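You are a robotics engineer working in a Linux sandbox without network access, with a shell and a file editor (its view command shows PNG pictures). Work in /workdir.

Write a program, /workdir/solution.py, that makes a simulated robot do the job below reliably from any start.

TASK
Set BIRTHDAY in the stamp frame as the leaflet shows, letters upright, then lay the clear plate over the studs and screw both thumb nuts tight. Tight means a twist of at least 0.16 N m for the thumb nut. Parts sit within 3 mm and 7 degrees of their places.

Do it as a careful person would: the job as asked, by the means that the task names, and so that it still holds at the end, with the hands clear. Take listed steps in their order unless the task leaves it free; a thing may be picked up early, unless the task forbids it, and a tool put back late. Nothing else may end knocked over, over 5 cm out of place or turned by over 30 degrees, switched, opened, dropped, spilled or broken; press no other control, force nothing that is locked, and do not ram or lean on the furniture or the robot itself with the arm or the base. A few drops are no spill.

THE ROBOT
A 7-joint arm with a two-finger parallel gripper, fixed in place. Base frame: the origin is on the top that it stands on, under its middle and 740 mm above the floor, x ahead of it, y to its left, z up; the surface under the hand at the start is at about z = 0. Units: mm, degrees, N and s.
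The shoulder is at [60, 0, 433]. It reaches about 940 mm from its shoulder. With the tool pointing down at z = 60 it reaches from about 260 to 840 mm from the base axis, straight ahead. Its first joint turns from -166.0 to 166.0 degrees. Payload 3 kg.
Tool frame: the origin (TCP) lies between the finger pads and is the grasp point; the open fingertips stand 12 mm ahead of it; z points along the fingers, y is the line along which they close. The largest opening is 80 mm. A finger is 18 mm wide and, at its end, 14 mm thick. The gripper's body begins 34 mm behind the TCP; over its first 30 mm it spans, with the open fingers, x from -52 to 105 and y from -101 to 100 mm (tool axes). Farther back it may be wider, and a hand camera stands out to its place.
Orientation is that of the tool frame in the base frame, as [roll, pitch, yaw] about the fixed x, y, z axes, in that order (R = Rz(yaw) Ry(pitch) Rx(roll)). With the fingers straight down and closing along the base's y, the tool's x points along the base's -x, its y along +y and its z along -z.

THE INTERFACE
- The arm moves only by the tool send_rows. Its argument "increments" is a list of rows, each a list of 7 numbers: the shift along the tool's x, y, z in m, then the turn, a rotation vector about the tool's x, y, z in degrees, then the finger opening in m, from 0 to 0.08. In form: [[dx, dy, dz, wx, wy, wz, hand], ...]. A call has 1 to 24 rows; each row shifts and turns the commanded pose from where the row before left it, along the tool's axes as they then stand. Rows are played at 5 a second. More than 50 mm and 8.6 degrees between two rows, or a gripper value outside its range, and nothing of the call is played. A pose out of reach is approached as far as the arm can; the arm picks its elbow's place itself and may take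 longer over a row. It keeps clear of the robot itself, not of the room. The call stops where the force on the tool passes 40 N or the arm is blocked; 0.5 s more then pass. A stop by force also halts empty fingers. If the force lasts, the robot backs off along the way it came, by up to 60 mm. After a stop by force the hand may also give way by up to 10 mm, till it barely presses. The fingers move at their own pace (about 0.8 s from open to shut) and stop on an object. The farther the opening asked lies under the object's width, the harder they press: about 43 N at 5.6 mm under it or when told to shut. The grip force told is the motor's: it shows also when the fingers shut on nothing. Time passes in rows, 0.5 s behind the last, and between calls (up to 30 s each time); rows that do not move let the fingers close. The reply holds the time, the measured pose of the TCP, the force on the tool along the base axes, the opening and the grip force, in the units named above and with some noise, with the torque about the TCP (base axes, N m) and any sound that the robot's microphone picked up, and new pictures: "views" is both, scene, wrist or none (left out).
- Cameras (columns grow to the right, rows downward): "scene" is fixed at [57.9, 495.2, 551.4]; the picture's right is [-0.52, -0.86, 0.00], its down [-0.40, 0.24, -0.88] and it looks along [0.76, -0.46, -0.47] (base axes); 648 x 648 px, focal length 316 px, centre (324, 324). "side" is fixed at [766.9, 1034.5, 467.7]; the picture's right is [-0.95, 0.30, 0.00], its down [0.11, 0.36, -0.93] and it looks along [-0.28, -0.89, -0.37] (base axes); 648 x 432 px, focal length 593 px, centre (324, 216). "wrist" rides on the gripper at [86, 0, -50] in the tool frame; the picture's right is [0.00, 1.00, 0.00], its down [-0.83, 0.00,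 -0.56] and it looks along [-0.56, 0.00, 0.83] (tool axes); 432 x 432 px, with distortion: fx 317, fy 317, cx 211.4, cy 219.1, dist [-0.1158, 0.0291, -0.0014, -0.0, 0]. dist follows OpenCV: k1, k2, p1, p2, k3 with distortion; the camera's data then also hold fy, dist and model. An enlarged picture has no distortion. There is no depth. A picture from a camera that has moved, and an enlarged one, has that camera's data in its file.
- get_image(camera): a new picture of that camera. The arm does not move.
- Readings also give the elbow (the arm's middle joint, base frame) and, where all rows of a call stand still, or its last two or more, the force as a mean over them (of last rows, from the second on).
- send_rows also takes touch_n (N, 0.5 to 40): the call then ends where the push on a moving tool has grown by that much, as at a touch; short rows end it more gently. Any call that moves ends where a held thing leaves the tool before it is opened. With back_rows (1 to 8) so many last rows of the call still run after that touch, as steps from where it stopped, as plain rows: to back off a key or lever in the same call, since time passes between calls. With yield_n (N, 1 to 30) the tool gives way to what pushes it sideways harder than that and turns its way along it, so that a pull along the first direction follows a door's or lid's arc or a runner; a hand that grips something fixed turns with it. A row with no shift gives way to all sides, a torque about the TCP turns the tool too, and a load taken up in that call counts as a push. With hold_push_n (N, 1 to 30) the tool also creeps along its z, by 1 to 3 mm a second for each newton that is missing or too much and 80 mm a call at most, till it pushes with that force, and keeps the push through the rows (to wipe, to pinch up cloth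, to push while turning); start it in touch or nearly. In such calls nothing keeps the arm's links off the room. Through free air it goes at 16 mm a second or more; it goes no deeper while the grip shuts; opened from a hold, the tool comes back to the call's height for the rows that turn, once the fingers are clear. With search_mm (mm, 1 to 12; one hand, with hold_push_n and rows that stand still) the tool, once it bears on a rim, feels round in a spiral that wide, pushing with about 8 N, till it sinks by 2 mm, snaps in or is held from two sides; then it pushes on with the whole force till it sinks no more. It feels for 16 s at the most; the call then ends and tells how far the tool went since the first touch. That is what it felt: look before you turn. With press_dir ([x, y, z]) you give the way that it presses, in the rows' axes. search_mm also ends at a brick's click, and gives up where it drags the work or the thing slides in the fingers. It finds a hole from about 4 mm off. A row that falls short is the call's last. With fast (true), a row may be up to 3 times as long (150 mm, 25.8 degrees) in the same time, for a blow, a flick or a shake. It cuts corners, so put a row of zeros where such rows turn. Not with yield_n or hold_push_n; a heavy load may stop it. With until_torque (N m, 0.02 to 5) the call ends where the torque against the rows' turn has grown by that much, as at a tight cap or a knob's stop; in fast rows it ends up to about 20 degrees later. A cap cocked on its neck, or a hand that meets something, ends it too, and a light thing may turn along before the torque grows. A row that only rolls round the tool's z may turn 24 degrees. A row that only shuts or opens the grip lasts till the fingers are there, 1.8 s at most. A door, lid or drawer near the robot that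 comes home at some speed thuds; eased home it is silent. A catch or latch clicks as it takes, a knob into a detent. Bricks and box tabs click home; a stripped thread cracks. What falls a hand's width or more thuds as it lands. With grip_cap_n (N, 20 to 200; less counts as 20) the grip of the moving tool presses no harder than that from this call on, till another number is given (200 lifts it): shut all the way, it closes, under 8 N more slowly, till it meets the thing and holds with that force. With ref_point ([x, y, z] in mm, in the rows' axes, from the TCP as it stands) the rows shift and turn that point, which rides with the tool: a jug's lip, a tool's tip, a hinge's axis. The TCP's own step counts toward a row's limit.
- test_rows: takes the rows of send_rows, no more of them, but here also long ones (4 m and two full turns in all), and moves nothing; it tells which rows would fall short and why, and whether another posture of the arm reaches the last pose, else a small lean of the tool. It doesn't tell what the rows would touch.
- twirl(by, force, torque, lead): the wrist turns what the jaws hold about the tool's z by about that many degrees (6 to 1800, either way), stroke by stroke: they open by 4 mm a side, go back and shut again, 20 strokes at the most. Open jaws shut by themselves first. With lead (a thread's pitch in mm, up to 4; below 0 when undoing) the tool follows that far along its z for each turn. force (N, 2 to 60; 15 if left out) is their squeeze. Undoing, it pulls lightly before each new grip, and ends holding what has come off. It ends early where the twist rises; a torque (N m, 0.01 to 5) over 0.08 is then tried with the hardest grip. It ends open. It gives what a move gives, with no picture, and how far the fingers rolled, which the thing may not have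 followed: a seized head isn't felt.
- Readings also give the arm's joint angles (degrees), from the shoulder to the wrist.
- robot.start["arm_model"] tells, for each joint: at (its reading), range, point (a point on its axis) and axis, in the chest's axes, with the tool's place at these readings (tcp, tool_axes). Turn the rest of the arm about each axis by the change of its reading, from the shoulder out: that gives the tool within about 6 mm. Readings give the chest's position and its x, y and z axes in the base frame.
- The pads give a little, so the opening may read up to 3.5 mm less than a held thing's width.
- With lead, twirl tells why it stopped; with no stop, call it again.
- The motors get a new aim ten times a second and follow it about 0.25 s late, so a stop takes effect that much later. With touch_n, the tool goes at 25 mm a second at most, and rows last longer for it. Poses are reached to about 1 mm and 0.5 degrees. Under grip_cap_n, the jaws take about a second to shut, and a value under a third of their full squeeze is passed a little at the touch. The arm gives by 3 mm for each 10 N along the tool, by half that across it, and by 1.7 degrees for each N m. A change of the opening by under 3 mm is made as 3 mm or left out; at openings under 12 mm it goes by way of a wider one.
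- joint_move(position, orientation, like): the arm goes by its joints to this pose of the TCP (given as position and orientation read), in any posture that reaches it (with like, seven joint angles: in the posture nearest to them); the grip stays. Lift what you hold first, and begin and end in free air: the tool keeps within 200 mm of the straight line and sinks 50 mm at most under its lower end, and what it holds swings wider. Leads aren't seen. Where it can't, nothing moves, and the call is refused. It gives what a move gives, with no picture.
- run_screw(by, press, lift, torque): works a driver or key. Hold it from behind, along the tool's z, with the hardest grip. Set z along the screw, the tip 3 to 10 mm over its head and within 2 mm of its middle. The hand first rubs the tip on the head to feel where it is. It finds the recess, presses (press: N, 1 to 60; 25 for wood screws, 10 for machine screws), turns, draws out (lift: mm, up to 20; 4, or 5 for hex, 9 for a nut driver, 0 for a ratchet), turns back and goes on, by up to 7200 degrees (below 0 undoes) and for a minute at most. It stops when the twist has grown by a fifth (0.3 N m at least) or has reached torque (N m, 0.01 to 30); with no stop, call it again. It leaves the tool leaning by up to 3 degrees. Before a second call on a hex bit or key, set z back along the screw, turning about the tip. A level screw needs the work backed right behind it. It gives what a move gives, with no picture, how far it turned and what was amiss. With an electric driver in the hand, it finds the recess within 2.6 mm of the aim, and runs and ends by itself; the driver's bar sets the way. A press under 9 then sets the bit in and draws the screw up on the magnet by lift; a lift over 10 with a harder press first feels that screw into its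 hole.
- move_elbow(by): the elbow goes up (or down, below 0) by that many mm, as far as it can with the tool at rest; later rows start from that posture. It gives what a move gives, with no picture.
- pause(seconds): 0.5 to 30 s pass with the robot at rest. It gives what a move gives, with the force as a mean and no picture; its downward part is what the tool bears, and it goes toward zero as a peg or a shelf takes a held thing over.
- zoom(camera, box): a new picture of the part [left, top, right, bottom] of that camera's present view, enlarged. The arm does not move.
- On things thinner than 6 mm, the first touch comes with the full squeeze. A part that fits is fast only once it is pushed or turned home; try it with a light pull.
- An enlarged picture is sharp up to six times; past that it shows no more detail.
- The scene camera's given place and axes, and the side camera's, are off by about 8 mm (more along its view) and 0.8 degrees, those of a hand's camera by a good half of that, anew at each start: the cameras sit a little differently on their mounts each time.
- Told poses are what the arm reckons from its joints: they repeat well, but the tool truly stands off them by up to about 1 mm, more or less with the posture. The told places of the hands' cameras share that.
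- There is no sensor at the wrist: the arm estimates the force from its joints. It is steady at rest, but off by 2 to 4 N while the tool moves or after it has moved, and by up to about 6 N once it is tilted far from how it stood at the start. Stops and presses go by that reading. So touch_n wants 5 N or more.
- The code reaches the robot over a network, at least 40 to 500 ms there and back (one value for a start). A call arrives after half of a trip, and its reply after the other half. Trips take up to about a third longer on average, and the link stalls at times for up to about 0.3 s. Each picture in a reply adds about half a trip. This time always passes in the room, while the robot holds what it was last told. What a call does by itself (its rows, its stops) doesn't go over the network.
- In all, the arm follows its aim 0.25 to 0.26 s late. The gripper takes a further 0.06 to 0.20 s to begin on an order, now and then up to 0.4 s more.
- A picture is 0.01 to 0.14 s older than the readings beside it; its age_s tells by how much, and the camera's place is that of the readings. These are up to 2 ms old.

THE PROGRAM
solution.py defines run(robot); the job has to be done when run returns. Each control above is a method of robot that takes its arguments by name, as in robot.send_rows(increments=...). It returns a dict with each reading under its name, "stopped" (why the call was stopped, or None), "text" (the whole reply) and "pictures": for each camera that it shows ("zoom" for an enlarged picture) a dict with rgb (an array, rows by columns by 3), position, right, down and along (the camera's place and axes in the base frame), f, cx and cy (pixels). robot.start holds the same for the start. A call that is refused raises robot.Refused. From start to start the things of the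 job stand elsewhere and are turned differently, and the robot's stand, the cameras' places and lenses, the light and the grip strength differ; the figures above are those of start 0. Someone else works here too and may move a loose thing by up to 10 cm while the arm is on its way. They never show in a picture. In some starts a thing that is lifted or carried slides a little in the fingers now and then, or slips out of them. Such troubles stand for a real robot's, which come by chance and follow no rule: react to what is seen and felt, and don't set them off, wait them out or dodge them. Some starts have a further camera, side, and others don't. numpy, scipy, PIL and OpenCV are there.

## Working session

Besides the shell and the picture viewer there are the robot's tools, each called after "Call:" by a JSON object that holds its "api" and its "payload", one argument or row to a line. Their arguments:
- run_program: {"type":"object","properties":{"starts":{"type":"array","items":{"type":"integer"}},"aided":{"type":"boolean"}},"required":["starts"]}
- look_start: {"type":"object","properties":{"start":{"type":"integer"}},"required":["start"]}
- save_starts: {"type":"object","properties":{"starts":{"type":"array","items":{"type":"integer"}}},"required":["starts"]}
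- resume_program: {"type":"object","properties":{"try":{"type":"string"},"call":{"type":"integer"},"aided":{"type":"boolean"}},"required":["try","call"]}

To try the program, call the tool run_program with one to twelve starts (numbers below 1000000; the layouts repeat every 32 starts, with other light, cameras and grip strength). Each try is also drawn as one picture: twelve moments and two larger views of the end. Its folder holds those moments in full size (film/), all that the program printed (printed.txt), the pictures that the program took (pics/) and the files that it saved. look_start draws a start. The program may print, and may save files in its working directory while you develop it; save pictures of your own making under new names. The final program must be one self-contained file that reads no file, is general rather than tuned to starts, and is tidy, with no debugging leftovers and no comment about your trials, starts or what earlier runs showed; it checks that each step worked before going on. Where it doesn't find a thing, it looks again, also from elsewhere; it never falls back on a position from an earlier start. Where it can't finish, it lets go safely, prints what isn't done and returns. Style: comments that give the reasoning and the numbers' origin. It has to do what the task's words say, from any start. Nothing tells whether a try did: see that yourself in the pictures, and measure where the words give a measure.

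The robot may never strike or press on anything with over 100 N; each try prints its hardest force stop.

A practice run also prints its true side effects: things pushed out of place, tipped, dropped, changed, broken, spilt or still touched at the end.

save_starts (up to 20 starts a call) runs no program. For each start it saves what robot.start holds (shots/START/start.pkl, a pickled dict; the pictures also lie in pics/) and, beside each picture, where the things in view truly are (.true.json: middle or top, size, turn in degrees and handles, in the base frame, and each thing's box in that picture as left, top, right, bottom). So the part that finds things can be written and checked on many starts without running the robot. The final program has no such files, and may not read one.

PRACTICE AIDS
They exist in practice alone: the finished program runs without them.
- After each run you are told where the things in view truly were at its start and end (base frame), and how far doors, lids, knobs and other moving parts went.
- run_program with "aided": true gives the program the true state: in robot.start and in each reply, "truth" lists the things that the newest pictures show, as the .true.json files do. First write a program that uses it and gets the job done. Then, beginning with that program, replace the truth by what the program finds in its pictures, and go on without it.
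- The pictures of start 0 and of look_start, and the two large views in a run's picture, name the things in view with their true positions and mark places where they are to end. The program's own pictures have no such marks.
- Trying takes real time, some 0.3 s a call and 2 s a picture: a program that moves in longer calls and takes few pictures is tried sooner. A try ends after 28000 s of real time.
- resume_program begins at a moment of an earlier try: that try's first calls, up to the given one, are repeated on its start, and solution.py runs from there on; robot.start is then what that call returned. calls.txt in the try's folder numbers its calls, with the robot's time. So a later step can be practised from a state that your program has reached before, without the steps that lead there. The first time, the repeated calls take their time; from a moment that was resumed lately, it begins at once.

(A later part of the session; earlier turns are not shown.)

```bash
cd /workdir && cat src/e_room.py src/f_kinds.py
```

```text
# ---------------------------------------------------------------- what the hand must keep clear of
RACK_SIZE, BOARD_SIZE = (210.0, 112.0, 18.0), (360.0, 75.0, 9.0)
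LEAFLET_WIDTH, LEAFLET_DEPTH, LEAFLET_HEIGHT = 420.0, 193.0, 265.0


def box(T, low, high):
    """A box as its middle's pose and its half sizes."""
    low, high = np.array(low, float), np.array(high, float)
    return T @ pose((low + high) / 2), (high - low) / 2


def block(T, width, depth, height):
    return box(T, (-width / 2, -depth / 2, 0), (width / 2, depth / 2, height))


def outside(points, half):
    """Distance from a box, for points in its axes; below 0 inside it."""
    d = abs(points) - half
    return norm(np.maximum(d, 0), axis=-1) + np.minimum(d.max(-1), 0)


def edge_points(T, half):
    rows = []
    for along in range(3):
        t = np.linspace(-1, 1, int(half[along] / 2) + 2)
        for a, b in itertools.product((-1, 1), repeat=2):
            rows.append(np.roll(np.stack(np.broadcast_arrays(t, a, b), 1), along, 1) * half)
    return apply(T, np.vstack(rows))


@functools.cache
def hand_boxes(gap):
    """Low and high corners of the hand's parts in the tool's axes, the fingertips first."""
    y = gap / 2
    fingers = [((-9, y, -6), (9, y + 14, 12)), ((-10, y + 4, -14), (10, y + 20, -6)), ((-11, y + 6, -36), (11, y + 26, -14))]
    boxes = [b for low, high in fingers for b in ((low, high), ((low[0], -high[1], low[2]), (high[0], -low[1], high[2])))]
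    boxes += [((-30, -101, -105), (30, 101, -35)), ((-52, -26, -100), (-29, 26, -42)),
              ((68, -16, -85), (105, 16, -42)), ((30, -20, -110), (80, 20, -62))]
    return np.array(boxes, float)


class Room:
    """Named groups of boxes."""

    def __init__(self):
        self.things = {}
        self.put('table', [block(pose(-50 * UP), 4000, 4000, 50)], edges=False)
        # The robot's stand; a mast rises from one of its rear corners.
        self.put('stand', [box(np.eye(4), (-200, -122, 0), (145, 225, 100)), block(pose((-155, 180, 100)), 70, 70, 700)])

    def put(self, name, boxes, edges=True):
        points = np.vstack([edge_points(*b) for b in boxes]) if edges and boxes else np.zeros((0, 3))
        self.things[name] = (boxes, points)
        self.cache = {}

    def shrunk(self, by):
        """The room with the sides of all things drawn in by that many mm."""
        room = Room()
        for name, (boxes, points) in self.things.items():
            room.put(name, [(T, np.maximum(half - (by, by, 0), 1)) for T, half in boxes], len(points) > 0)
        return room

    def without(self, names):
        names = frozenset(names)
        if names not in self.cache:
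            things = [thing for name, thing in self.things.items() if name not in names]
            boxes = [b for thing in things for b in thing[0]]
            self.cache[names] = (np.array([inv(T) for T, _ in boxes]), np.array([half for _, half in boxes]),
                                 np.vstack([thing[1] for thing in things]))
        return self.cache[names]

    def distance(self, points, but=()):
        """Each point's distance from the nearest thing."""
        into, halves, _ = self.without(but)
        return outside(np.atleast_2d(points) @ into[:, :3, :3].transpose(0, 2, 1) + into[:, None, :3, 3], halves[:, None]).min(0)

    def away(self, point, *names):
        """The point's distance from the nearest of these things."""
        return min((outside(apply(inv(T), point), half) for name in names for T, half in self.things.get(name, ([],))[0]),
                   default=np.inf)

    def clearance(self, T, gap, but=(), load=None):
        """The least distance from the hand, the wrist and the points of a load to any thing."""
        boxes = hand_boxes(round(gap))
        own = np.vstack([corners(*b) for b in boxes] + ([] if load is None else [load]))
        wrist = wrist_of(T)
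        # The wrist and the forearm, which runs from it to above the shoulder, count as balls.
        balls = np.vstack([apply(T, [(0, 0, -140), (0, 0, -200), (0, 0, -250)]), wrist,
                           wrist + 110 * unit(SHOULDER + 250 * UP - wrist)])
        least = (self.distance(np.vstack([apply(T, own), balls]), but)
                 - np.r_[np.zeros(len(own)), 58, 58, 58, 70, 62]).min()
        points = (self.without(but)[2] - T[:3, 3]) @ T[:3, :3]
        points = points[(abs(points + (-25, 0, 50)) < (110, 130, 95)).all(1)]
        if len(points):
            least = min(least, outside(points[:, None] - boxes.mean(1), (boxes[:, 1] - boxes[:, 0]) / 2).min())
        return least

    def route(self, A, B, gap, load=None):
        """Poses from A to B: up, across at the least height that clears everything, and down."""
        routes = []
        # A low way keeps a fall short. Loose parts may be where they weren't seen, but stand no
        # more than 40 mm high.
        own = np.vstack([corners(*b) for b in hand_boxes(round(gap))] + ([] if load is None else [load]))
        lowest = 48 - min((own @ T[2, :3]).min() for T in (A, B))
        for height in (lowest, lowest + 25, lowest + 55, 180, 250, 330, 400):
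            a, b = (reachable(at_height(T, max(T[2, 3], height))) for T in (A, B))
            across = sweep(a, b)
            poses = [T for P, Q in zip([a] + across, across) for T in line(P, Q, 25, 10)]
            clear = min(self.clearance(T, gap, load=load) for T in poses)
            up, down = (line(P, Q, 30) if norm(P - Q) > 1 else [] for P, Q in ((A, a), (b, B)))
            routes.append((clear, up + across + down))
            if clear > min(12, self.clearance(a, gap, load=load) - 1, self.clearance(b, gap, load=load) - 1):
                return routes[-1][1]
        clear, poses = max(routes, key=lambda r: r[0])
        if clear < 0:
            raise Trouble('there is no clear way for the hand')
        return poses

    def floors(self, point, slack):
        """The heights that a thing near this point may rest at."""
        heights = [0.0]
        for name in ('board', 'rack', 'frame'):
            for T, half in self.things.get(name, ([], None))[0][:1]:
                away = outside(apply(inv(T), point)[:2], half[:2])
                if away < slack:
                    heights = ([] if away < -slack else heights) + [T[2, 3] + half[2]]
        return heights


class Plan:
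    """The survey's pictures laid over one another, as seen from above, in the frame's axes."""
    STEP, HALF = 2.0, (460, 380)

    def __init__(self, views, frame):
        self.views = views
        self.origin = frame @ pose((-110, 0, -frame[2, 3]))

    def layers(self, z, feature):
        layers = [view.flatten(shifted(self.origin, z * UP), self.HALF, self.STEP, feature(view.colours()))
                  for view in self.views]
        return np.ma.array([image for image, _ in layers], mask=[~shown for _, shown in layers])

    def place(self, column, row, angle=0.0):
        return self.origin @ flat(column * self.STEP - self.HALF[0], row * self.STEP - self.HALF[1], 0, angle)

    def points(self, columns, rows):
        return apply(self.origin, np.column_stack([columns * self.STEP - self.HALF[0], rows * self.STEP - self.HALF[1], 0 * rows]))

    def find(self, z, feature, pattern):
        image = np.ma.median(self.layers(z, feature), 0)
        score, *place = pattern_matches(image.filled(0).astype(np.float32) * 4, ~np.ma.getmaskarray(image),
                                        pattern, np.arange(-9, 9.1, 1), 1)[0]
        dbg('   plan', round(score, 2))
        return self.place(*place) if score > 0.4 else None

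    def wooden(self, size):
        """The rack or the board: their wood is redder than the table's. Only the rim counts, since
        things lie on them."""
        def paint(x, y):
            out = np.maximum(abs(x) * self.STEP - size[0] / 2, abs(y) * self.STEP - size[1] / 2)
            return np.where(abs(out) < 12, 1.0 * (out < 0), np.nan)

        T = self.find(size[2], lambda c: np.clip(np.log(c[..., 0] / c[..., 1]), 0.14, 0.34),
                      (paint, int((np.hypot(*size[:2]) / 2 + 17) / self.STEP)))
        if T is None:
            return None
        # Its sides look like its top, which puts that match up to 7 mm off; the outline is exact.
        top, rim = shifted(T, size[2] * UP), rectangle_edges(0, *size[:2], spacing=4.0, inset=5.0)
        sights = [(view, 200 - redness(view), slab_edges(view, top, rim, size[2])) for view in self.views]
        return at_height(fit_views(sights, top, LEVEL, (8.0, 4.0, 2.0), True, 0.003)[0], 0)

    def leaflet(self):
        """The middle of the leaflet's foot: its paper is bluer than the table."""
        def paint(x, y):
            x, y = abs(x) * self.STEP - LEAFLET_WIDTH / 2, y * self.STEP
            return np.where((x < 30) & (y > -12) & (y < 24), 1.0 * ((x < 0) & (y > 0)), np.nan)

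        return self.find(0, lambda c: np.clip(np.log(c[..., 2] / c[..., 1]), -0.24, -0.08),
                         (paint, int((LEAFLET_WIDTH / 2 + 32) / self.STEP)))

    def bare(self):
        """Where at least one picture shows bare table, and where any shows anything."""
        def like_table(colours):
            hue, saturation, _ = cv2.split(cv2.cvtColor(colours, cv2.COLOR_RGB2HSV))
            return ((hue > 26) & (hue < 65) & (saturation > 0.15) & (saturation < 0.44)).astype(np.float32)

        layers = self.layers(0, like_table)
        return layers.max(0).filled(0) > 0.5, layers.count(0) > 0


# ---------------------------------------------------------------- the parts and their grasps
# `tool` is in the part's axes. A rough grasp isn't square to the part, which may turn in it.
Grasp = collections.namedtuple('Grasp', 'cost tool width rough', defaults=[False])


def grasp(cost, width, centre, yaw, pitch, depth, aside=0.0):
    """The grasp that has the point `centre` between the pads, `depth` mm ahead of the TCP."""
    axes = hand(yaw, pitch)
    return Grasp(cost, pose(np.array(centre) - axes @ (aside, 0, depth), axes), width)


def on_floor(view, T, height, slack):
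    """A picture tells a thing's direction better than its distance. So a thing that is seen at
    about this height is slid along its ray onto it; otherwise the answer is None."""
    if T is None or abs(T[2, 3] - height) > slack:
        return None
    return pose(view.on_level(view.project(T[:3, 3]), height), T[:3, :3])


def best_slide(view, axes, marks):
    """Tries all slides of up to 8 mm and pivots of up to 24 degrees in the plane y = 0 of `axes`,
    and returns the one, as for moved(), that puts the marks' edges on steps in their pictures.
    The camera itself may be up to 1.5 mm off sideways."""
    asides = np.arange(-1.5, 1.6, 0.5)
    slides = np.array(list(itertools.product(np.arange(-8, 8.1, 0.25), np.arange(-6, 6.1, 1.5), range(-24, 25, 2))))
    x, z, c, s = slides[:, :1], slides[:, 1:2], np.cos(np.radians(slides[:, 2:])), np.sin(np.radians(slides[:, 2:]))
    scale = view.scale(axes[:3, 3])
    # Of two like fits, the one nearer to no slide wins.
    score = -0.02 * np.sqrt(norm(slides / (2, 3, 6), axis=1)) - 0.02 * abs(asides[:, None])
    sideways = view.project(apply(axes, (0, 1, 0))) - view.project(axes[:3, 3])
    for image, edges, signed in marks:
        points, tangents, outward = placed_edges(axes, edges)
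        at = view.project(points)
        shown = view.shows(at)
        normal = unit(view.project(points + 0.1 * tangents) - at)[:, ::-1] * (1, -1)
        normal *= np.sign(((view.project(points + 0.1 * outward) - at) * normal).sum(1))[:, None]
        p = edges[shown, 0]
        slid = np.stack(np.broadcast_arrays(c * p[:, 0] + s * p[:, 2] + x, p[:, 1], c * p[:, 2] - s * p[:, 0] + z), -1)
        projected = view.project(apply(axes, slid))
        log = cv2.GaussianBlur(np.log(image + 12), (0, 0), 0.2 * scale).reshape(*image.shape[:2], -1)
        gradients = np.gradient(log, axis=(1, 0))
        for row, y in zip(score, asides):
            pixels = np.clip(np.round(projected + y * sideways), 0, view.size - 1).astype(int)
            slope = sum(gradients[k][pixels[..., 1], pixels[..., 0]] * normal[shown, k, None] for k in (0, 1))
            # A step of 15 % in a colour counts nearly in full, and a stronger one no more.
            row += np.tanh((slope[..., 0] if signed else norm(slope, axis=2)) * scale / 0.25).mean(1)
    y, best = np.unravel_index(score.argmax(), score.shape)
    x, z, pivot = slides[best]
    return np.array([x, asides[y], z, 0, pivot, 0])


class Part:
    """A loose thing. T is its pose as last seen, or None, and `last` where its middle was last known.
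    In the hand, `grip` is its grasp and `held` its pose in the tool's axes."""
    turns = (0,)                # the turns about its axis that leave it the same
    # The ways to set it down, as an axis to tip it about and angles. It rests at the first angle,
    # and settles there when it is let go at another: one grasp can't turn it by over 85 degrees.
    stands, lies = [('y', 0)], []
    perches = ()                # the heights that it may come to rest at when it falls on the frame
    squeeze = 25.0
    hover = 55.0                # from this high over its grasp the camera has all of it in view
    steady = 4.0                # a pivot in the fingers under this many degrees is not told from none

    def __init__(self, name, paint=None):
        self.name, self.paint = name, paint
        self.T = self.held = self.last = self.grip = None
        self.upset = False      # whether it lay or leaned when it was last seen
        self.riders = {}        # the parts that are mounted on it, and their poses in its axes
        self.failed = []        # the tool poses at which a grasp of it failed

    @property
    def points(self):
        return np.vstack(self.bodies)

    @property
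    def middle(self):
        return self.points.mean(0)

    def boxes(self, T):
        return [box(T, body.min(0), body.max(0)) for body in self.bodies] \
            + [b for part, own in self.riders.items() for b in part.boxes(T @ own)]

    def outline(self, T):
        return np.vstack([edge_points(*b) for b in self.boxes(T)])

    def standing(self, axes, at):
        """The pose with these axes in which it rests on the table round that point."""
        return pose((*(at - axes @ self.middle)[:2], -(self.points @ axes[2]).min()), axes)

    def rough_grasps(self):
        """Grasps of its head from all sides as it lies, with the fingers closing level."""
        centre, grasps = apply(self.T, self.bodies[0].mean(0)), []
        for yaw, pitch, (depth, extra) in itertools.product(range(0, 360, 15), range(-50, 51, 10), ((8, 0), (11, 0.7), (14, 2.0))):
            tool = inv(self.T) @ grasp(0, 0, centre, yaw, pitch, depth).tool
            across = apply(inv(tool), self.points)[:, 1]
            width = np.ptp(across)
            grasps.append(Grasp(extra + width / 30, tool @ pose((0, across.min() + width / 2, 0)), width, True))
        return grasps

    def spot(self, view, point):
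        """The patch of its paint that is nearest to the point, or None."""
        spots = [(norm(view.project(p) - view.project(point)) / view.scale(point), mask)
                 for p, mask in paint_spots(view, self.paint, point[2])]
        away, mask = min(spots, key=lambda s: s[0], default=(99, None))
        return mask if away < 28 else None

    def paint_share(self, view, mask, T):
        """How much of the mask lies on its painted body."""
        return (mask & view.outline(apply(T, self.painted))).sum() / mask.sum()

    def still_leans(self, view):
        """Whether it is still as it was fitted. One picture can't better the three that were used."""
        mask = self.spot(view, apply(self.T, self.painted.mean(0)))
        return mask is not None and self.paint_share(view, mask, self.T) > 0.7

    def fallen(self, sights):
        """Its pose from views and their masks, when it isn't upright, and a score of up to 1.
        The paint's outline gives some likely poses; the edges tell them apart."""
        orientations = np.array([rot('z', yaw) @ rot('y', tilt) @ rot('z', roll) for yaw in range(0, 360, 15)
                                 for tilt in range(20, 181, 20) for roll in self.rolls])
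        images, fits = [view.colours() for view, _ in sights], []
        for T in itertools.islice(outline_fits(sights, self.painted, orientations), 8):
            for reaches in ((2.5, 1.5), (1.2, 0.8)):
                T, met = fit_views([(view, image, self.all_edges(view, T)) for (view, _), image in zip(sights, images)],
                                   T, ALL, reaches, faint=0.008)
            if apply(T, self.points)[:, 2].min() > -4:
                fits.append((met * np.mean([self.paint_share(*sight, T) for sight in sights]), T))
        dbg('   fits', self.name, [(float(round(s, 2)), round(np.degrees(np.arccos(T[2, 2])))) for s, T in fits])
        score, T = max(fits, key=lambda fit: fit[0], default=(0, None))
        return T, score

    def fit_held(self, view, tool, held):
        """Its pose in the fingers, and the share of its edges met. The pads leave it free to
        slide and to pivot between them."""
        T = tool @ held
        middle = apply(T, self.bodies[0].mean(0))
        ray = unit(middle - view.eye)
        across = unit(np.cross(tool[:3, 1], ray))
        # In these axes z is the ray, along which the picture tells least.
        axes = pose(middle, np.column_stack([across, np.cross(ray, across), ray]))
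        own = inv(axes) @ T
        slide = best_slide(view, axes, [(image, np.stack(placed_edges(own, edges), 1), signed)
                                        for image, edges, signed in self.marks(view, T)])
        axes = moved(axes, slide)
        edges = np.stack(placed_edges(own, self.edges(view, axes @ own)), 1)
        axes, _ = fit_edges(view, view.colours(), axes, edges, [0, 1], (0.8,), faint=0.004)
        axes, met = fit_edges(view, view.colours(), axes, edges, [0, 1, 2, 4], (0.5, 0.4), faint=0.004)
        return inv(tool) @ axes @ own, met

    def marks(self, view, T):
        """What it is known by: pictures, each with edges and whether their sign counts."""
        return [(view.colours(), self.edges(view, T), False)]


class Peg(Part):
    bodies = (HEAD, STEM, RUBBER)
    painted, rolls, all_edges = HEAD, range(0, 180, 30), staticmethod(peg_edges)
    # It lies on its head's edge and its stem's end.
    lies = [('y', 84, 98), ('y', -84, -98), ('x', 81, 95), ('x', -81, -95)]
    perches = (8, 15, 22)       # in a socket, seated or stuck
    reach = 36.0                # how much is enlarged round it
    # The fingers are 18 mm wide and the sockets 17 apart, so a grasp off the head's middle clears
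    # the neighbour. Only a peg that has fallen over is taken by its stem.
    grasps = [grasp(cost + extra, width, (0, 0, -6), yaw, pitch, depth, aside)
              for yaw, width, cost in ((0, 22, 0), (180, 22, 0), (90, 16, 0.3), (270, 16, 0.3))
              for pitch in (*range(-110, 111, 10), -35, 35)
              for depth, aside, extra in ((8, 0, 0), (8, 2.5, 0.1), (8, -2.5, 0.1), (11, 0, 0.7),
                                          (11, 3, 0.9), (11, -3, 0.9), (14, 0, 2.0))] \
        + [grasp(1.0 + extra, width, (0, 0, -24), yaw, pitch, depth)
           for yaw, width in ((0, 16), (180, 16), (90, 12), (270, 12))
           for pitch in range(80, 281, 10) for depth, extra in ((8, 0), (11, 0.7), (14, 2.0))]

    def __init__(self, letter):
        super().__init__('peg ' + letter, letter)

    def upright(self, view, point, floor):
        near = view.on_level(view.project(point), floor + PEG_HEIGHT)
        return on_floor(view, read_letter(view, self.paint, near, 16), floor + PEG_HEIGHT, 5)

    def edges(self, view, T):
        return np.vstack([peg_edges(view, T, creases=False)] + [edges for _, edges, _ in self.marks(view, T)[1:]])

    def marks(self, view, T):
        ink = [(paint_image(view, self.paint), ink_edges(self.paint)[::2], True)]
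        # Of a peg that lay, it isn't known which way round the letter stands.
        readable = not self.upset and bool(apply(inv(T), view.eye)[2] > 20)
        return [(view.colours(), peg_edges(view, T), False)] + ink * readable


class Nut(Part):
    bodies = (corners((-11, -11, -10), (11, 11, 0)), corners((-6, -6, -14), (6, 6, -10)))
    turns = range(0, 360, 15)
    painted, rolls, all_edges = NUT, [0], staticmethod(nut_edges)
    stands, lies = [('y', 0, -15, 15)], [('y', 90, 80, 105)]
    perches = (47, 53)          # on the plate, or on a stud's tip
    reach = 30.0
    grasps = [grasp(extra, 23, (0, 0, -5), 0, pitch, depth) for pitch in range(-180, 180, 5)
              for depth, extra in ((6, 0), (9, 0.5), (12, 1.5), (14, 2.5))]

    @property
    def points(self):
        return NUT

    def boxes(self, T):
        return [box(T @ flat(0, 0, 0, yaw), (-11.3, -5, -12), (11.3, 5, 0)) for yaw in range(0, 180, 45)]

    def upright(self, view, point, floor):
        near = view.on_level(view.project(point), floor + 14)
        return on_floor(view, upright_nut(view, near, 14), floor + 14, 4.5)

    def fallen(self, sights):
        T, score = super().fallen(sights)
        # Its x is turned to point up the slope, so that one of its grasps closes level.
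        return T if T is None else T @ flat(0, 0, 0, np.degrees(np.arctan2(T[2, 1], T[2, 0]))), score

    def edges(self, view, T):
        return nut_edges(view, T)


class Plate(Part):
    bodies = (PLATE,)
    turns = (0, 180)
    perches = (41, 48, 55)      # over both studs, over one, or on their tips
    reach = 120.0
    squeeze = 30.0
    hover = 145.0
    steady = 1.5
    # Gripped 35 mm off its middle, one of its holes lies in the camera's view.
    grasps = [grasp(abs(x + 35) / 40 + extra, 30, (x, 0, -3), 0, pitch, depth) for x in range(-75, 76, 10)
              for pitch in range(-25, 41, 5) for depth, extra in ((6, 0), (8, 0.3), (10, 0.8))]

    def fit_held(self, view, tool, held):
        T, met = fit_plate([view], tool @ held, ALL, (3.0, 1.5, 0.8))
        return inv(tool) @ T, met

    def still_leans(self, view):
        T, met = fit_plate([view], self.T, LEVEL, (3.0, 1.5))
        return met > 0.35 and norm((T - self.T)[:3, 3]) < 4


class Frame(Part):
    bodies = (corners((-105, -22, -16.5), (105, 22, 0)),
              *(corners((x - r, -r, 0), (x + r, r, top)) for x in (-STUD_X, STUD_X)
                for r, top in ((7.5, COLLAR_TOP), (3, STUD_TOP))))
    middle = np.zeros(3)
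    squeeze = 40.0
    hover = 110.0

    @property
    def clamped(self):
        return any(isinstance(part, Plate) for part in self.riders)

    @property
    def points(self):
        """It stands on its pegs' tips once the plate keeps them from being pushed up."""
        return np.vstack([*self.bodies] + [RUBBER + PEG_TOP * UP] * self.clamped)

    @property
    def grasps(self):
        """By its sides near the middle, where it hangs level. Only 6.5 mm of them stand out of the
        holder. Grasps are left out in which the hand would meet what is on the frame."""
        room = Room()
        room.put(self.name, self.boxes(np.eye(4)))
        grasps = [grasp(abs(x) / 25 + extra, 44, (x, 0, 9 * np.sin(np.radians(pitch)) - depth), yaw, pitch, 12)
                  for x in range(-30, 31, 10) for yaw in (0, 180) for pitch in range(0, 21, 5)
                  for depth, extra in ((11, 0), (5.3, 0.3))]
        return [grip for grip in grasps if room.clearance(grip.tool, 56, ('table', 'stand')) > 3]
```

```bash
cd /workdir && cat src/g_start.py src/h_bench.py
```

```text
# ---------------------------------------------------------------- getting to know the place
HIGH = 380.0    # the fingers then pass over all that stands on the table; the leaflet is 265 high


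def frame_sightings(arm):
    """Likely places of the frame, each with the camera and picture that show it."""
    found = [(score, name, view, T) for name, picture in arm.robot.start['pictures'].items()
             for view in [View(picture)] for score, T in frame_candidates(view)]
    for _, name, view, T in sorted(found, key=lambda f: -f[0])[:5]:
        yield name, view, T
    # The hand starts near the job. It looks all round from there, then from nearer the base.
    start = within(arm.T[:3, 3], 380, 520)
    for spot in (start, within(start, 380, 380)):
        spot[2] = HIGH
        arm.straight(at_height(arm.aim, HIGH), 40)
        for roll in (0, 55, 105, -55, -110, -160):
            arm.swing(pose(spot, hand(azimuth(spot) - roll)))
            view = arm.picture()
            for _, T in frame_candidates(view)[:2]:
                yield 'wrist', view, T
            # The arm may have been in the fixed camera's way.
            if roll in (105, -160):
                view = View(arm.robot.get_image(camera='scene')['pictures']['scene'])
                for _, T in frame_candidates(view)[:2]:
                    yield 'scene', view, T


def find_frame(arm):
    """The frame's rough pose, seen from close by."""
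    for name, view, guess in frame_sightings(arm):
        box = view.box_round(apply(guess, [(-110, 0, 0), (110, 0, 0)]), 35)
        if box is None or name == 'wrist' and norm(view.told[:3, 3] - (arm.T @ arm.camera)[:3, 3]) > 5:
            continue
        T = match_sockets(View(arm.robot.zoom(camera=name, box=box)['pictures']['zoom']), guess, 40, 6)
        dbg('sighting', name, guess[:3, 3], T if T is None else T[:3, 3])
        if T is None:
            continue
        arm.straight(at_height(arm.aim, HIGH), 40)
        over = vantage(T[:3, 3], 0, 300, 22)
        arm.swing(reachable(at_height(over, HIGH)), 0)
        arm.swing(over)
        view = arm.zoom(apply(T, [(-110, 0, 0), (110, 0, 0)]), 50)
        T = view and match_sockets(view, T, 60, 9)
        if T is not None:
            return at_height(T, FRAME_TOP)
    raise Trouble('the stamp frame is not to be seen')


def calibrate(arm, frame):
    """Measures the hand camera's mounting on the frame's sockets, and returns the frame's pose.

    The told mounting is off by some 5 mm and half a degree; a peg has 0.5 mm of play."""
    views = []
    for roll, distance, slant in ((0, 240, 35), (85, 200, 25), (0, 140, 30), (-90, 150, 30),
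                                  (-170, 200, 20), (-90, 260, 35)):
        arm.swing(vantage(frame[:3, 3], roll, distance, slant), 2)
        view = arm.zoom(apply(frame, [(-70, 0, 0), (70, 0, 0)]), 22)
        match = view and match_sockets(view, frame, 14, 3)
        if match is not None:
            views.append((view, match))
    if len(views) < 4:
        raise Trouble('the sockets showed in only %d of 6 views' % len(views))
    frame, arm.mount, miss = fit_mount(views, frame)
    dbg('FRAME', frame[:3, 3], yaw_of(frame), 'mount', arm.mount[:3, 3], turn_between(np.eye(4), arm.mount), 'miss', miss, len(views))
    for view, _ in views:
        view.T = view.told @ arm.mount
    return numbers_in_front([view for view, _ in views], frame)


# ---------------------------------------------------------------- keeping track of the parts
WORD = 'BIRTHDAY'
# Six wide views cover the work area round the frame; these are their middles in its axes.
OVERLOOK = ((80, -140), (-140, -140), (-360, -140), (-360, 100), (-140, 100), (80, 100))


class Bench:
    """What is known of the table and the things on it."""

    def __init__(self, arm, frame):
        self.arm, self.room = arm, Room()
        self.home = frame       # the frame's pose at the start, the numbers at -y
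        self.frame = Frame('frame')
        self.started = {}       # the studs that hold their nuts, and where they were felt
        self.pegs = [Peg(letter) for letter in WORD]
        self.nuts = [Nut('first nut', 'nut'), Nut('second nut', 'nut')]
        self.plate = Plate('plate')
        self.parts = self.pegs + self.nuts + [self.plate]
        self.leads = []         # (paint, point) of patches that may be parts
        self.load = None        # the part in the fingers

    @property
    def filled(self):
        """The sockets that hold their pegs."""
        return [k for k, peg in enumerate(self.pegs) if peg in self.frame.riders]

    def put(self, part, T):
        """Notes where a part is; None where that isn't known."""
        part.T = T
        if T is not None:
            part.last, part.upset = apply(T, part.middle), T[2, 2] < 0.999
        self.room.put(part.name, [] if T is None or part in self.frame.riders else part.boxes(T))
        for rider, own in part.riders.items():
            self.put(rider, None if T is None else T @ own)

    def mount(self, part, T):
        """Notes that the part sits on the frame at T, or with None that it no longer does."""
        if T is None:
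            del self.frame.riders[part]
        else:
            self.frame.riders[part] = inv(self.frame.T) @ T
        self.put(part, T)
        self.put(self.frame, self.frame.T)

    def travel(self, T, opening=None):
        """Takes the hand to the pose by a clear way, and in a posture that leaves it room to turn."""
        arm = self.arm
        load = self.load and self.load.outline(self.load.held)
        gap = arm.gap if self.load else max(arm.gap, opening or 0)
        arrived = arm.follow(self.room.route(arm.aim, T, gap, load) + [T], opening)
        if arm.twisted if arrived else arm.stop == OUT_OF_REACH:
            dbg('UNTWIST', arm.reply['joint angles'])
            height = 190 if min(self.room.away(P[:3, 3], 'leaflets') for P in (arm.T, T)) > 300 else HIGH
            if arm.straight(reachable(at_height(arm.aim, max(arm.aim[2, 3], height))), 30) or arm.T[2, 3] > height - 40:
                arm.untwist(reachable(at_height(T, max(T[2, 3], height))))
            arrived = arm.follow(self.room.route(arm.aim, T, gap, load) + [T], opening)
        if not arrived:
            raise Trouble('the arm was stopped: ' + arm.stop)

    def overlook(self, roll=0.0, shift=0.0):
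        """Wide pictures of the whole work area, from above the leaflet's height."""
        arm, views = self.arm, []
        arm.straight(reachable(at_height(arm.aim, max(arm.aim[2, 3], 330))), 40)
        for x, y in OVERLOOK:
            point = apply(self.home, (x + shift, y - abs(shift), -FRAME_TOP))
            T = reachable(looking_at(point, hand(azimuth(point) - roll, 15), 400, 28), 25)
            # The wall stands some 380 mm behind the frame.
            T = reachable(shifted(T, -self.home[:3, 1] * max(apply(inv(self.home), T[:3, 3])[1] - 200, 0)))
            if arm.swing(T):
                views.append(arm.picture())
        if len(views) < 3:
            raise Trouble('the arm was stopped on its look round')
        return views

    def survey(self):
        views = self.overlook()
        # The table in front of the frame is mostly bare, so its colour tells the camera's cast.
        patches = [view.flatten(self.home @ pose((-80, -140, -FRAME_TOP)), (200, 70), 4) for view in views]
        table = np.vstack([image[shown] for image, shown in patches]) + 1.0
        table = table[table.max(1) < 250]
        self.arm.gain[:] = TABLE_COLOUR / np.median(table / table[:, 1:2], 0)
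        self.furnish(Plan(views, self.home))
        self.note_leads(views)
        # Parts that stand upright are known by their marks, so these are settled first.
        for fallen, part in itertools.product((False, True), self.parts):
            self.follow_leads(part, 0, fallen)

    def furnish(self, plan):
        """Fills the room with what stands round the frame."""
        room, floor = self.room, at_height(self.home, 0)
        room.put('holder', [block(floor, 236, 68, 13), block(floor, 223, 57, HOLDER_RIM),
                            block(floor, 279, 24, 8), block(floor, 267, 10, 11)])
        self.put(self.frame, self.home)
        rack, board, leaflet = plan.wooden(RACK_SIZE), plan.wooden(BOARD_SIZE), plan.leaflet()
        if rack is not None:
            # The two spare pegs stand in it.
            room.put('rack', [block(rack, *RACK_SIZE)])
            room.put('spares', [block(rack @ pose((*at, 0)), 22, 28, 39) for at in ((0, 33), (-40, -33))])
        if board is not None:
            # The plate comes on two rails.
            room.put('board', [block(board, *BOARD_SIZE)] + [block(board @ pose((x, 0, 0)), 16, 60, 18) for x in (-115, 5)])
            self.plate.last = apply(board, (-55, 0, 21))
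        if leaflet is None:
            raise Trouble('the leaflet is not to be seen, so the hand cannot keep clear of it')
        # Another kit's leaflet leans beside it, and the wall is right behind their tops.
        lean = leaflet @ pose(turn=rot('x', -np.degrees(np.arctan2(LEAFLET_DEPTH, LEAFLET_HEIGHT))))
        length = np.hypot(LEAFLET_DEPTH, LEAFLET_HEIGHT)
        room.put('leaflets', [box(lean, (-LEAFLET_WIDTH / 2 - 10, -3, 0), (LEAFLET_WIDTH / 2 + 10, 200, length)),
                              box(lean, (LEAFLET_WIDTH / 2 + 40, -20, 0), (900, 200, length))])
        room.put('wall', [box(leaflet, (-2000, LEAFLET_DEPTH, 0), (2000, 900, 2000))], edges=False)
        # Whatever isn't bare table beyond the frame's right end belongs to the other kit.
        bare, seen = plan.bare()
        rows, columns = np.nonzero(cv2.morphologyEx((seen & ~bare).astype(np.uint8), cv2.MORPH_OPEN, np.ones((17, 17))))
        points = plan.points(columns, rows)
        local = apply(inv(floor), points)
        other = (local[:, 0] > 185) & (local[:, 1] > -120) & (room.distance(points, set(room.things) - {'stand'}) > 70)
        if other.any():
            room.put('other kit', [box(floor, (*local[other, :2].min(0) - 5, 0), (700, 300, 62))])
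        rows, columns = np.nonzero(cv2.erode(cv2.medianBlur(bare.astype(np.uint8), 21), np.ones((31, 31)), borderValue=0)[::8, ::8])
        self.bare = plan.points(8 * columns, 8 * rows)

    def foreign(self, point):
        """Whether a patch of paint there belongs to a leaflet, the other kit or a spare peg."""
        return self.room.away(point, 'leaflets', 'wall', 'stand', 'other kit') < 0 or self.room.away(point, 'spares') < 2

    def note_leads(self, views):
        """Gathers the patches of paint in wide pictures; those that more of them show come first."""
        groups = []
        for view, paint in itertools.product(views, PAINT):
            for point, _ in paint_spots(view, paint):
                if self.foreign(point) or radius(point) > 950:
                    continue
                same = [points for kind, points in groups if kind == paint and norm(points[0] - point) < 25]
                same[0].append(point) if same else groups.append((paint, [point]))
        self.leads = [(paint, np.median(points, 0)) for paint, points in sorted(groups, key=lambda g: -len(g[1]))]
        dbg('leads', [(k, len(p), apply(inv(self.home), p[0])[:2].astype(int).tolist()) for k, p in groups])

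    def taken(self, point, slack, paint=None):
        """Whether a known peg or nut is at that point; with `paint`, one that may show in it."""
        return any(part.T is not None and norm((part.last - point)[:2]) < slack
                   for part in self.pegs + self.nuts if paint in (None, part.paint, ALIKE.get(part.paint)))

    def viewpoint(self, point, distance, attempt):
        """A clear pose over the point; each attempt looks from another side."""
        rolls = np.roll((0, -90, 90, -170), -attempt)
        for roll in rolls:
            T = vantage(point, roll, distance, 27, 135)
            if self.room.clearance(T, self.arm.gap) > 20:
                return T
        return vantage(point, 0, 400, 27)

    def confirm(self, part):
        """The pose of a known part as it is seen from here, or None where it has gone."""
        if part is self.frame:
            return self.read_frame(part.T)
        view = self.arm.zoom(part.last, part.reach)
        if view and part.upset:
            return part.T if part.still_leans(view) else None
        return self.recognise(part, part.last, view)

    def recognise(self, part, point, view=None):
        """The pose of a part that stands upright near the point, or None."""
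        view = view or self.arm.zoom(point, part.reach)
        if view is None:
            return None
        floors = self.room.floors(point, 16)
        perches = [*part.perches] * bool(self.room.away(point * (1, 1, 0), 'holder') < 10)
        if part is self.plate:
            # It lies on its rails, or else on whatever is under it.
            for top in [24.0] + [floor + 6 for floor in floors + perches]:
                T = on_floor(view, level_plate(view, view.on_level(view.project(point), top), 45), top, 4.5)
                if T is not None:
                    return T
            return None
        return next((T for floor in floors + perches for T in [part.upright(view, point, floor)] if T is not None), None)

    def examine(self, part, point, attempt):
        """The pose of the part, however it lies, from pictures of that point from three sides; or None."""
        views = []
        for side in range(6):
            if len(views) == 3 or side - len(views) == 4:
                break
            self.travel(self.viewpoint(point, 170, attempt + side))
            view = self.arm.zoom(point, part.reach + 6)
            T = view and self.recognise(part, point, view)
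            if T is not None:
                return T
            mask = view and part.spot(view, point)
            if mask is not None and all(norm(view.eye - other.eye) > 50 for other in views):
                views.append(view)
                point = view.on_level(np.argwhere(mask).mean(0)[::-1], point[2])
        # Where two paints are alike, the better fit decides what lies there.
        rival = next((other for other in self.pegs + self.nuts if other.paint == ALIKE.get(part.paint)), None)
        fits = []
        for kind in filter(None, (part, rival)):
            sights = [(view, mask) for view in views for mask in [kind.spot(view, point)] if mask is not None]
            fits.append(kind.fallen(sights) if len(sights) > 1 else (None, 0))
        keep('fallen%d' % self.arm.robot.n, (part.name, [plain(view) for view in views], point, fits))
        T, score = fits[0]
        # An upright part is known by its marks alone, which tell which way round it stands.
        return T if score > 0.55 and score == max(score for _, score in fits) and T[2, 2] < 0.99 else None

    def read_frame(self, guess):
        """The frame's pose from the letters in it, which are sought round the guess; or None."""
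        seats = {k: socket(guess, k)[:3, 3] for k in self.filled}
        view = self.arm.zoom(list(seats.values()), 24)
        letters = {k: view and read_letter(view, WORD[k], seat, 10, True) for k, seat in seats.items()}
        letters = {k: T[:3, 3] for k, T in letters.items() if T is not None and abs(yaw_of(inv(guess) @ T)) < 20}
        if len(letters) < 3:
            return None
        # The letters' height is seen to a millimetre; on the table and in the holder it is known.
        seen = np.median([p[2] for p in letters.values()])
        top = next((z for z in (PEG_HEIGHT, FRAME_TOP + PEG_TOP) if abs(seen - z) < 3), seen)
        along, middle = np.polyfit(SOCKET_X[list(letters)], view.on_level(view.project(list(letters.values())), top), 1)
        dbg('   word', list(letters), 'seen %.1f' % seen, 'scale %.3f' % norm(along), middle)
        if abs(norm(along) - 1) > 0.06:
            return None
        # On the table, pegs that no plate holds down are pushed up.
        top = FRAME_SIZE[2] if top == PEG_HEIGHT and not self.frame.clamped else top - PEG_TOP
        return flat(*middle[:2], top, np.degrees(np.arctan2(along[1], along[0])))

    def scan(self, point, attempt, distance=240):
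        """Looks down on the point and notes the missing parts that stand round it. Returns each
        missing part's patches of paint."""
        self.travel(self.viewpoint(point, distance, attempt))
        view, patches = self.arm.picture(), {}
        for part in self.pegs + self.nuts:
            if part.T is not None or part is self.load:
                continue
            spots = [p for p, _ in paint_spots(view, part.paint)]
            # Glare can bleach a part's top, so the point itself is tried, too.
            spots += [p for paint, p in self.leads if paint == part.paint and norm(p - point) < 5
                      and all(norm(p - q) > 20 for q in spots)]
            patches[part] = [spot for spot in sorted(spots, key=lambda p: norm(p - point)) if norm(spot - point) < 0.6 * distance
                             and not self.foreign(spot) and view.shows(view.project(spot), 25)]
            for spot in patches[part]:
                if part.T is None and not self.taken(spot, 16, part.paint):
                    self.note(part, self.recognise(part, spot))
        return patches

    def note(self, part, T):
        """Notes a peg or nut that was found, unless it is a known one or a spare: brown shows as orange."""
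        if T is not None and not self.taken(apply(T, part.middle), 10) \
                and self.room.away(apply(T, part.bodies[0].mean(0)), 'spares') > -1:
            self.put(part, T)
            dbg('found', part.name, apply(T, part.middle), round(yaw_of(T)), round(np.degrees(np.arccos(T[2, 2]))))

    def follow_leads(self, part, attempt, fallen=True):
        """Looks where the part was last and where its paint showed."""
        if part.T is not None:
            return
        if part is self.plate:
            return self.look_for_plate(attempt)
        if part is self.frame:
            return self.look_for_frame(attempt)
        examined = []
        for point in [part.last] * (part.last is not None) + [p for paint, p in self.leads if paint == part.paint]:
            if part.T is not None or point is not part.last and self.taken(point, 20, part.paint):
                continue
            for spot in self.scan(point, attempt, 300 if point is part.last else 240)[part]:
                if fallen and part.T is None and not self.taken(spot, 16, part.paint) \
                        and all(norm(spot - p) > 20 for p in examined):
                    examined.append(spot)
                    self.note(part, self.examine(part, spot, attempt))

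    def look_for_plate(self, attempt):
        plate = self.plate
        points = [] if plate.last is None else [plate.last]
        if attempt:
            points += [apply(self.home, (x, y, -20)) for x, y in OVERLOOK]
        for point in points:
            self.travel(self.viewpoint(point, 300, attempt))
            view = self.arm.picture()
            rough = match_plate(view, np.array([*point[:2], 20]), 130, 0.4)
            if rough is None:
                continue
            T = self.recognise(plate, rough[:3, 3])
            if T is None or abs(T[2, 3] - 24) > 1 or plate.failed:
                # Off its rails it may lean on something, which only shows from several sides.
                views = []
                for side in range(3):
                    self.travel(self.viewpoint(rough[:3, 3], 290, attempt + side))
                    views += filter(None, [self.arm.zoom(apply(rough, plate.points), 30)])
                keep('plate%d' % self.arm.robot.n, ([plain(view) for view in views], rough, T))
                leaning = leaning_plate(views, rough[:3, 3])
                if leaning is not None and (T is None or tilt_of(leaning) > 2.6):
                    T = leaning
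            if T is not None:
                dbg('found plate', T[:3, 3], yaw_of(T), tilt_of(T))
                return self.put(plate, T)

    def look_for_frame(self, attempt):
        """Any one letter in it tells where to read the others."""
        frame, pegs = self.frame, [self.pegs[k] for k in self.filled]
        leads = [point for paint, point in self.leads if attempt and paint in [peg.paint for peg in pegs]]
        for point in [frame.last] + leads:
            self.scan(point, attempt, 280)
            guesses = [peg.T @ inv(frame.riders[peg]) for peg in pegs if peg.T is not None]
            self.put(frame, next((T for T in map(self.read_frame, guesses) if T is not None), None))
            if frame.T is not None:
                return

    def find(self, part):
        for attempt in range(4):
            if attempt and part.T is None and part is not self.plate:
                self.note_leads(self.overlook((0, 0, -70, 60)[attempt], (0, 0, 70, -70)[attempt]))
            self.follow_leads(part, attempt)
        if part.T is None:
            raise Trouble('the %s is not to be seen' % part.name)

    def free_spot(self, part):
        """A place on the bare table, well within reach, with room for the part and the hand."""
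        room = np.minimum(self.room.distance(self.bare + 10 * UP, ('table', part.name)), 125)
        # A long part needs room at its ends, too, in one way of laying it at least.
        ends = [[side * 0.4 * np.ptp(part.points[:, 0]) * rot('z', yaw)[:, 0] for side in (-1, 0, 1)] for yaw in range(0, 180, 30)]
        away, nearest = KDTree(self.bare).query(self.bare + np.array(ends)[:, :, None])
        room = np.where(away < 12, room[nearest], 0).min(1).max(0)
        cost = -3 * room + np.array([2 * max(abs(radius(p) - 520) - 60, 0) + 0.2 * norm(p - part.last) for p in self.bare])
        if room[cost.argmin()] < 45:
            raise Trouble('there is no free place on the table')
        return self.bare[cost.argmin()]
```

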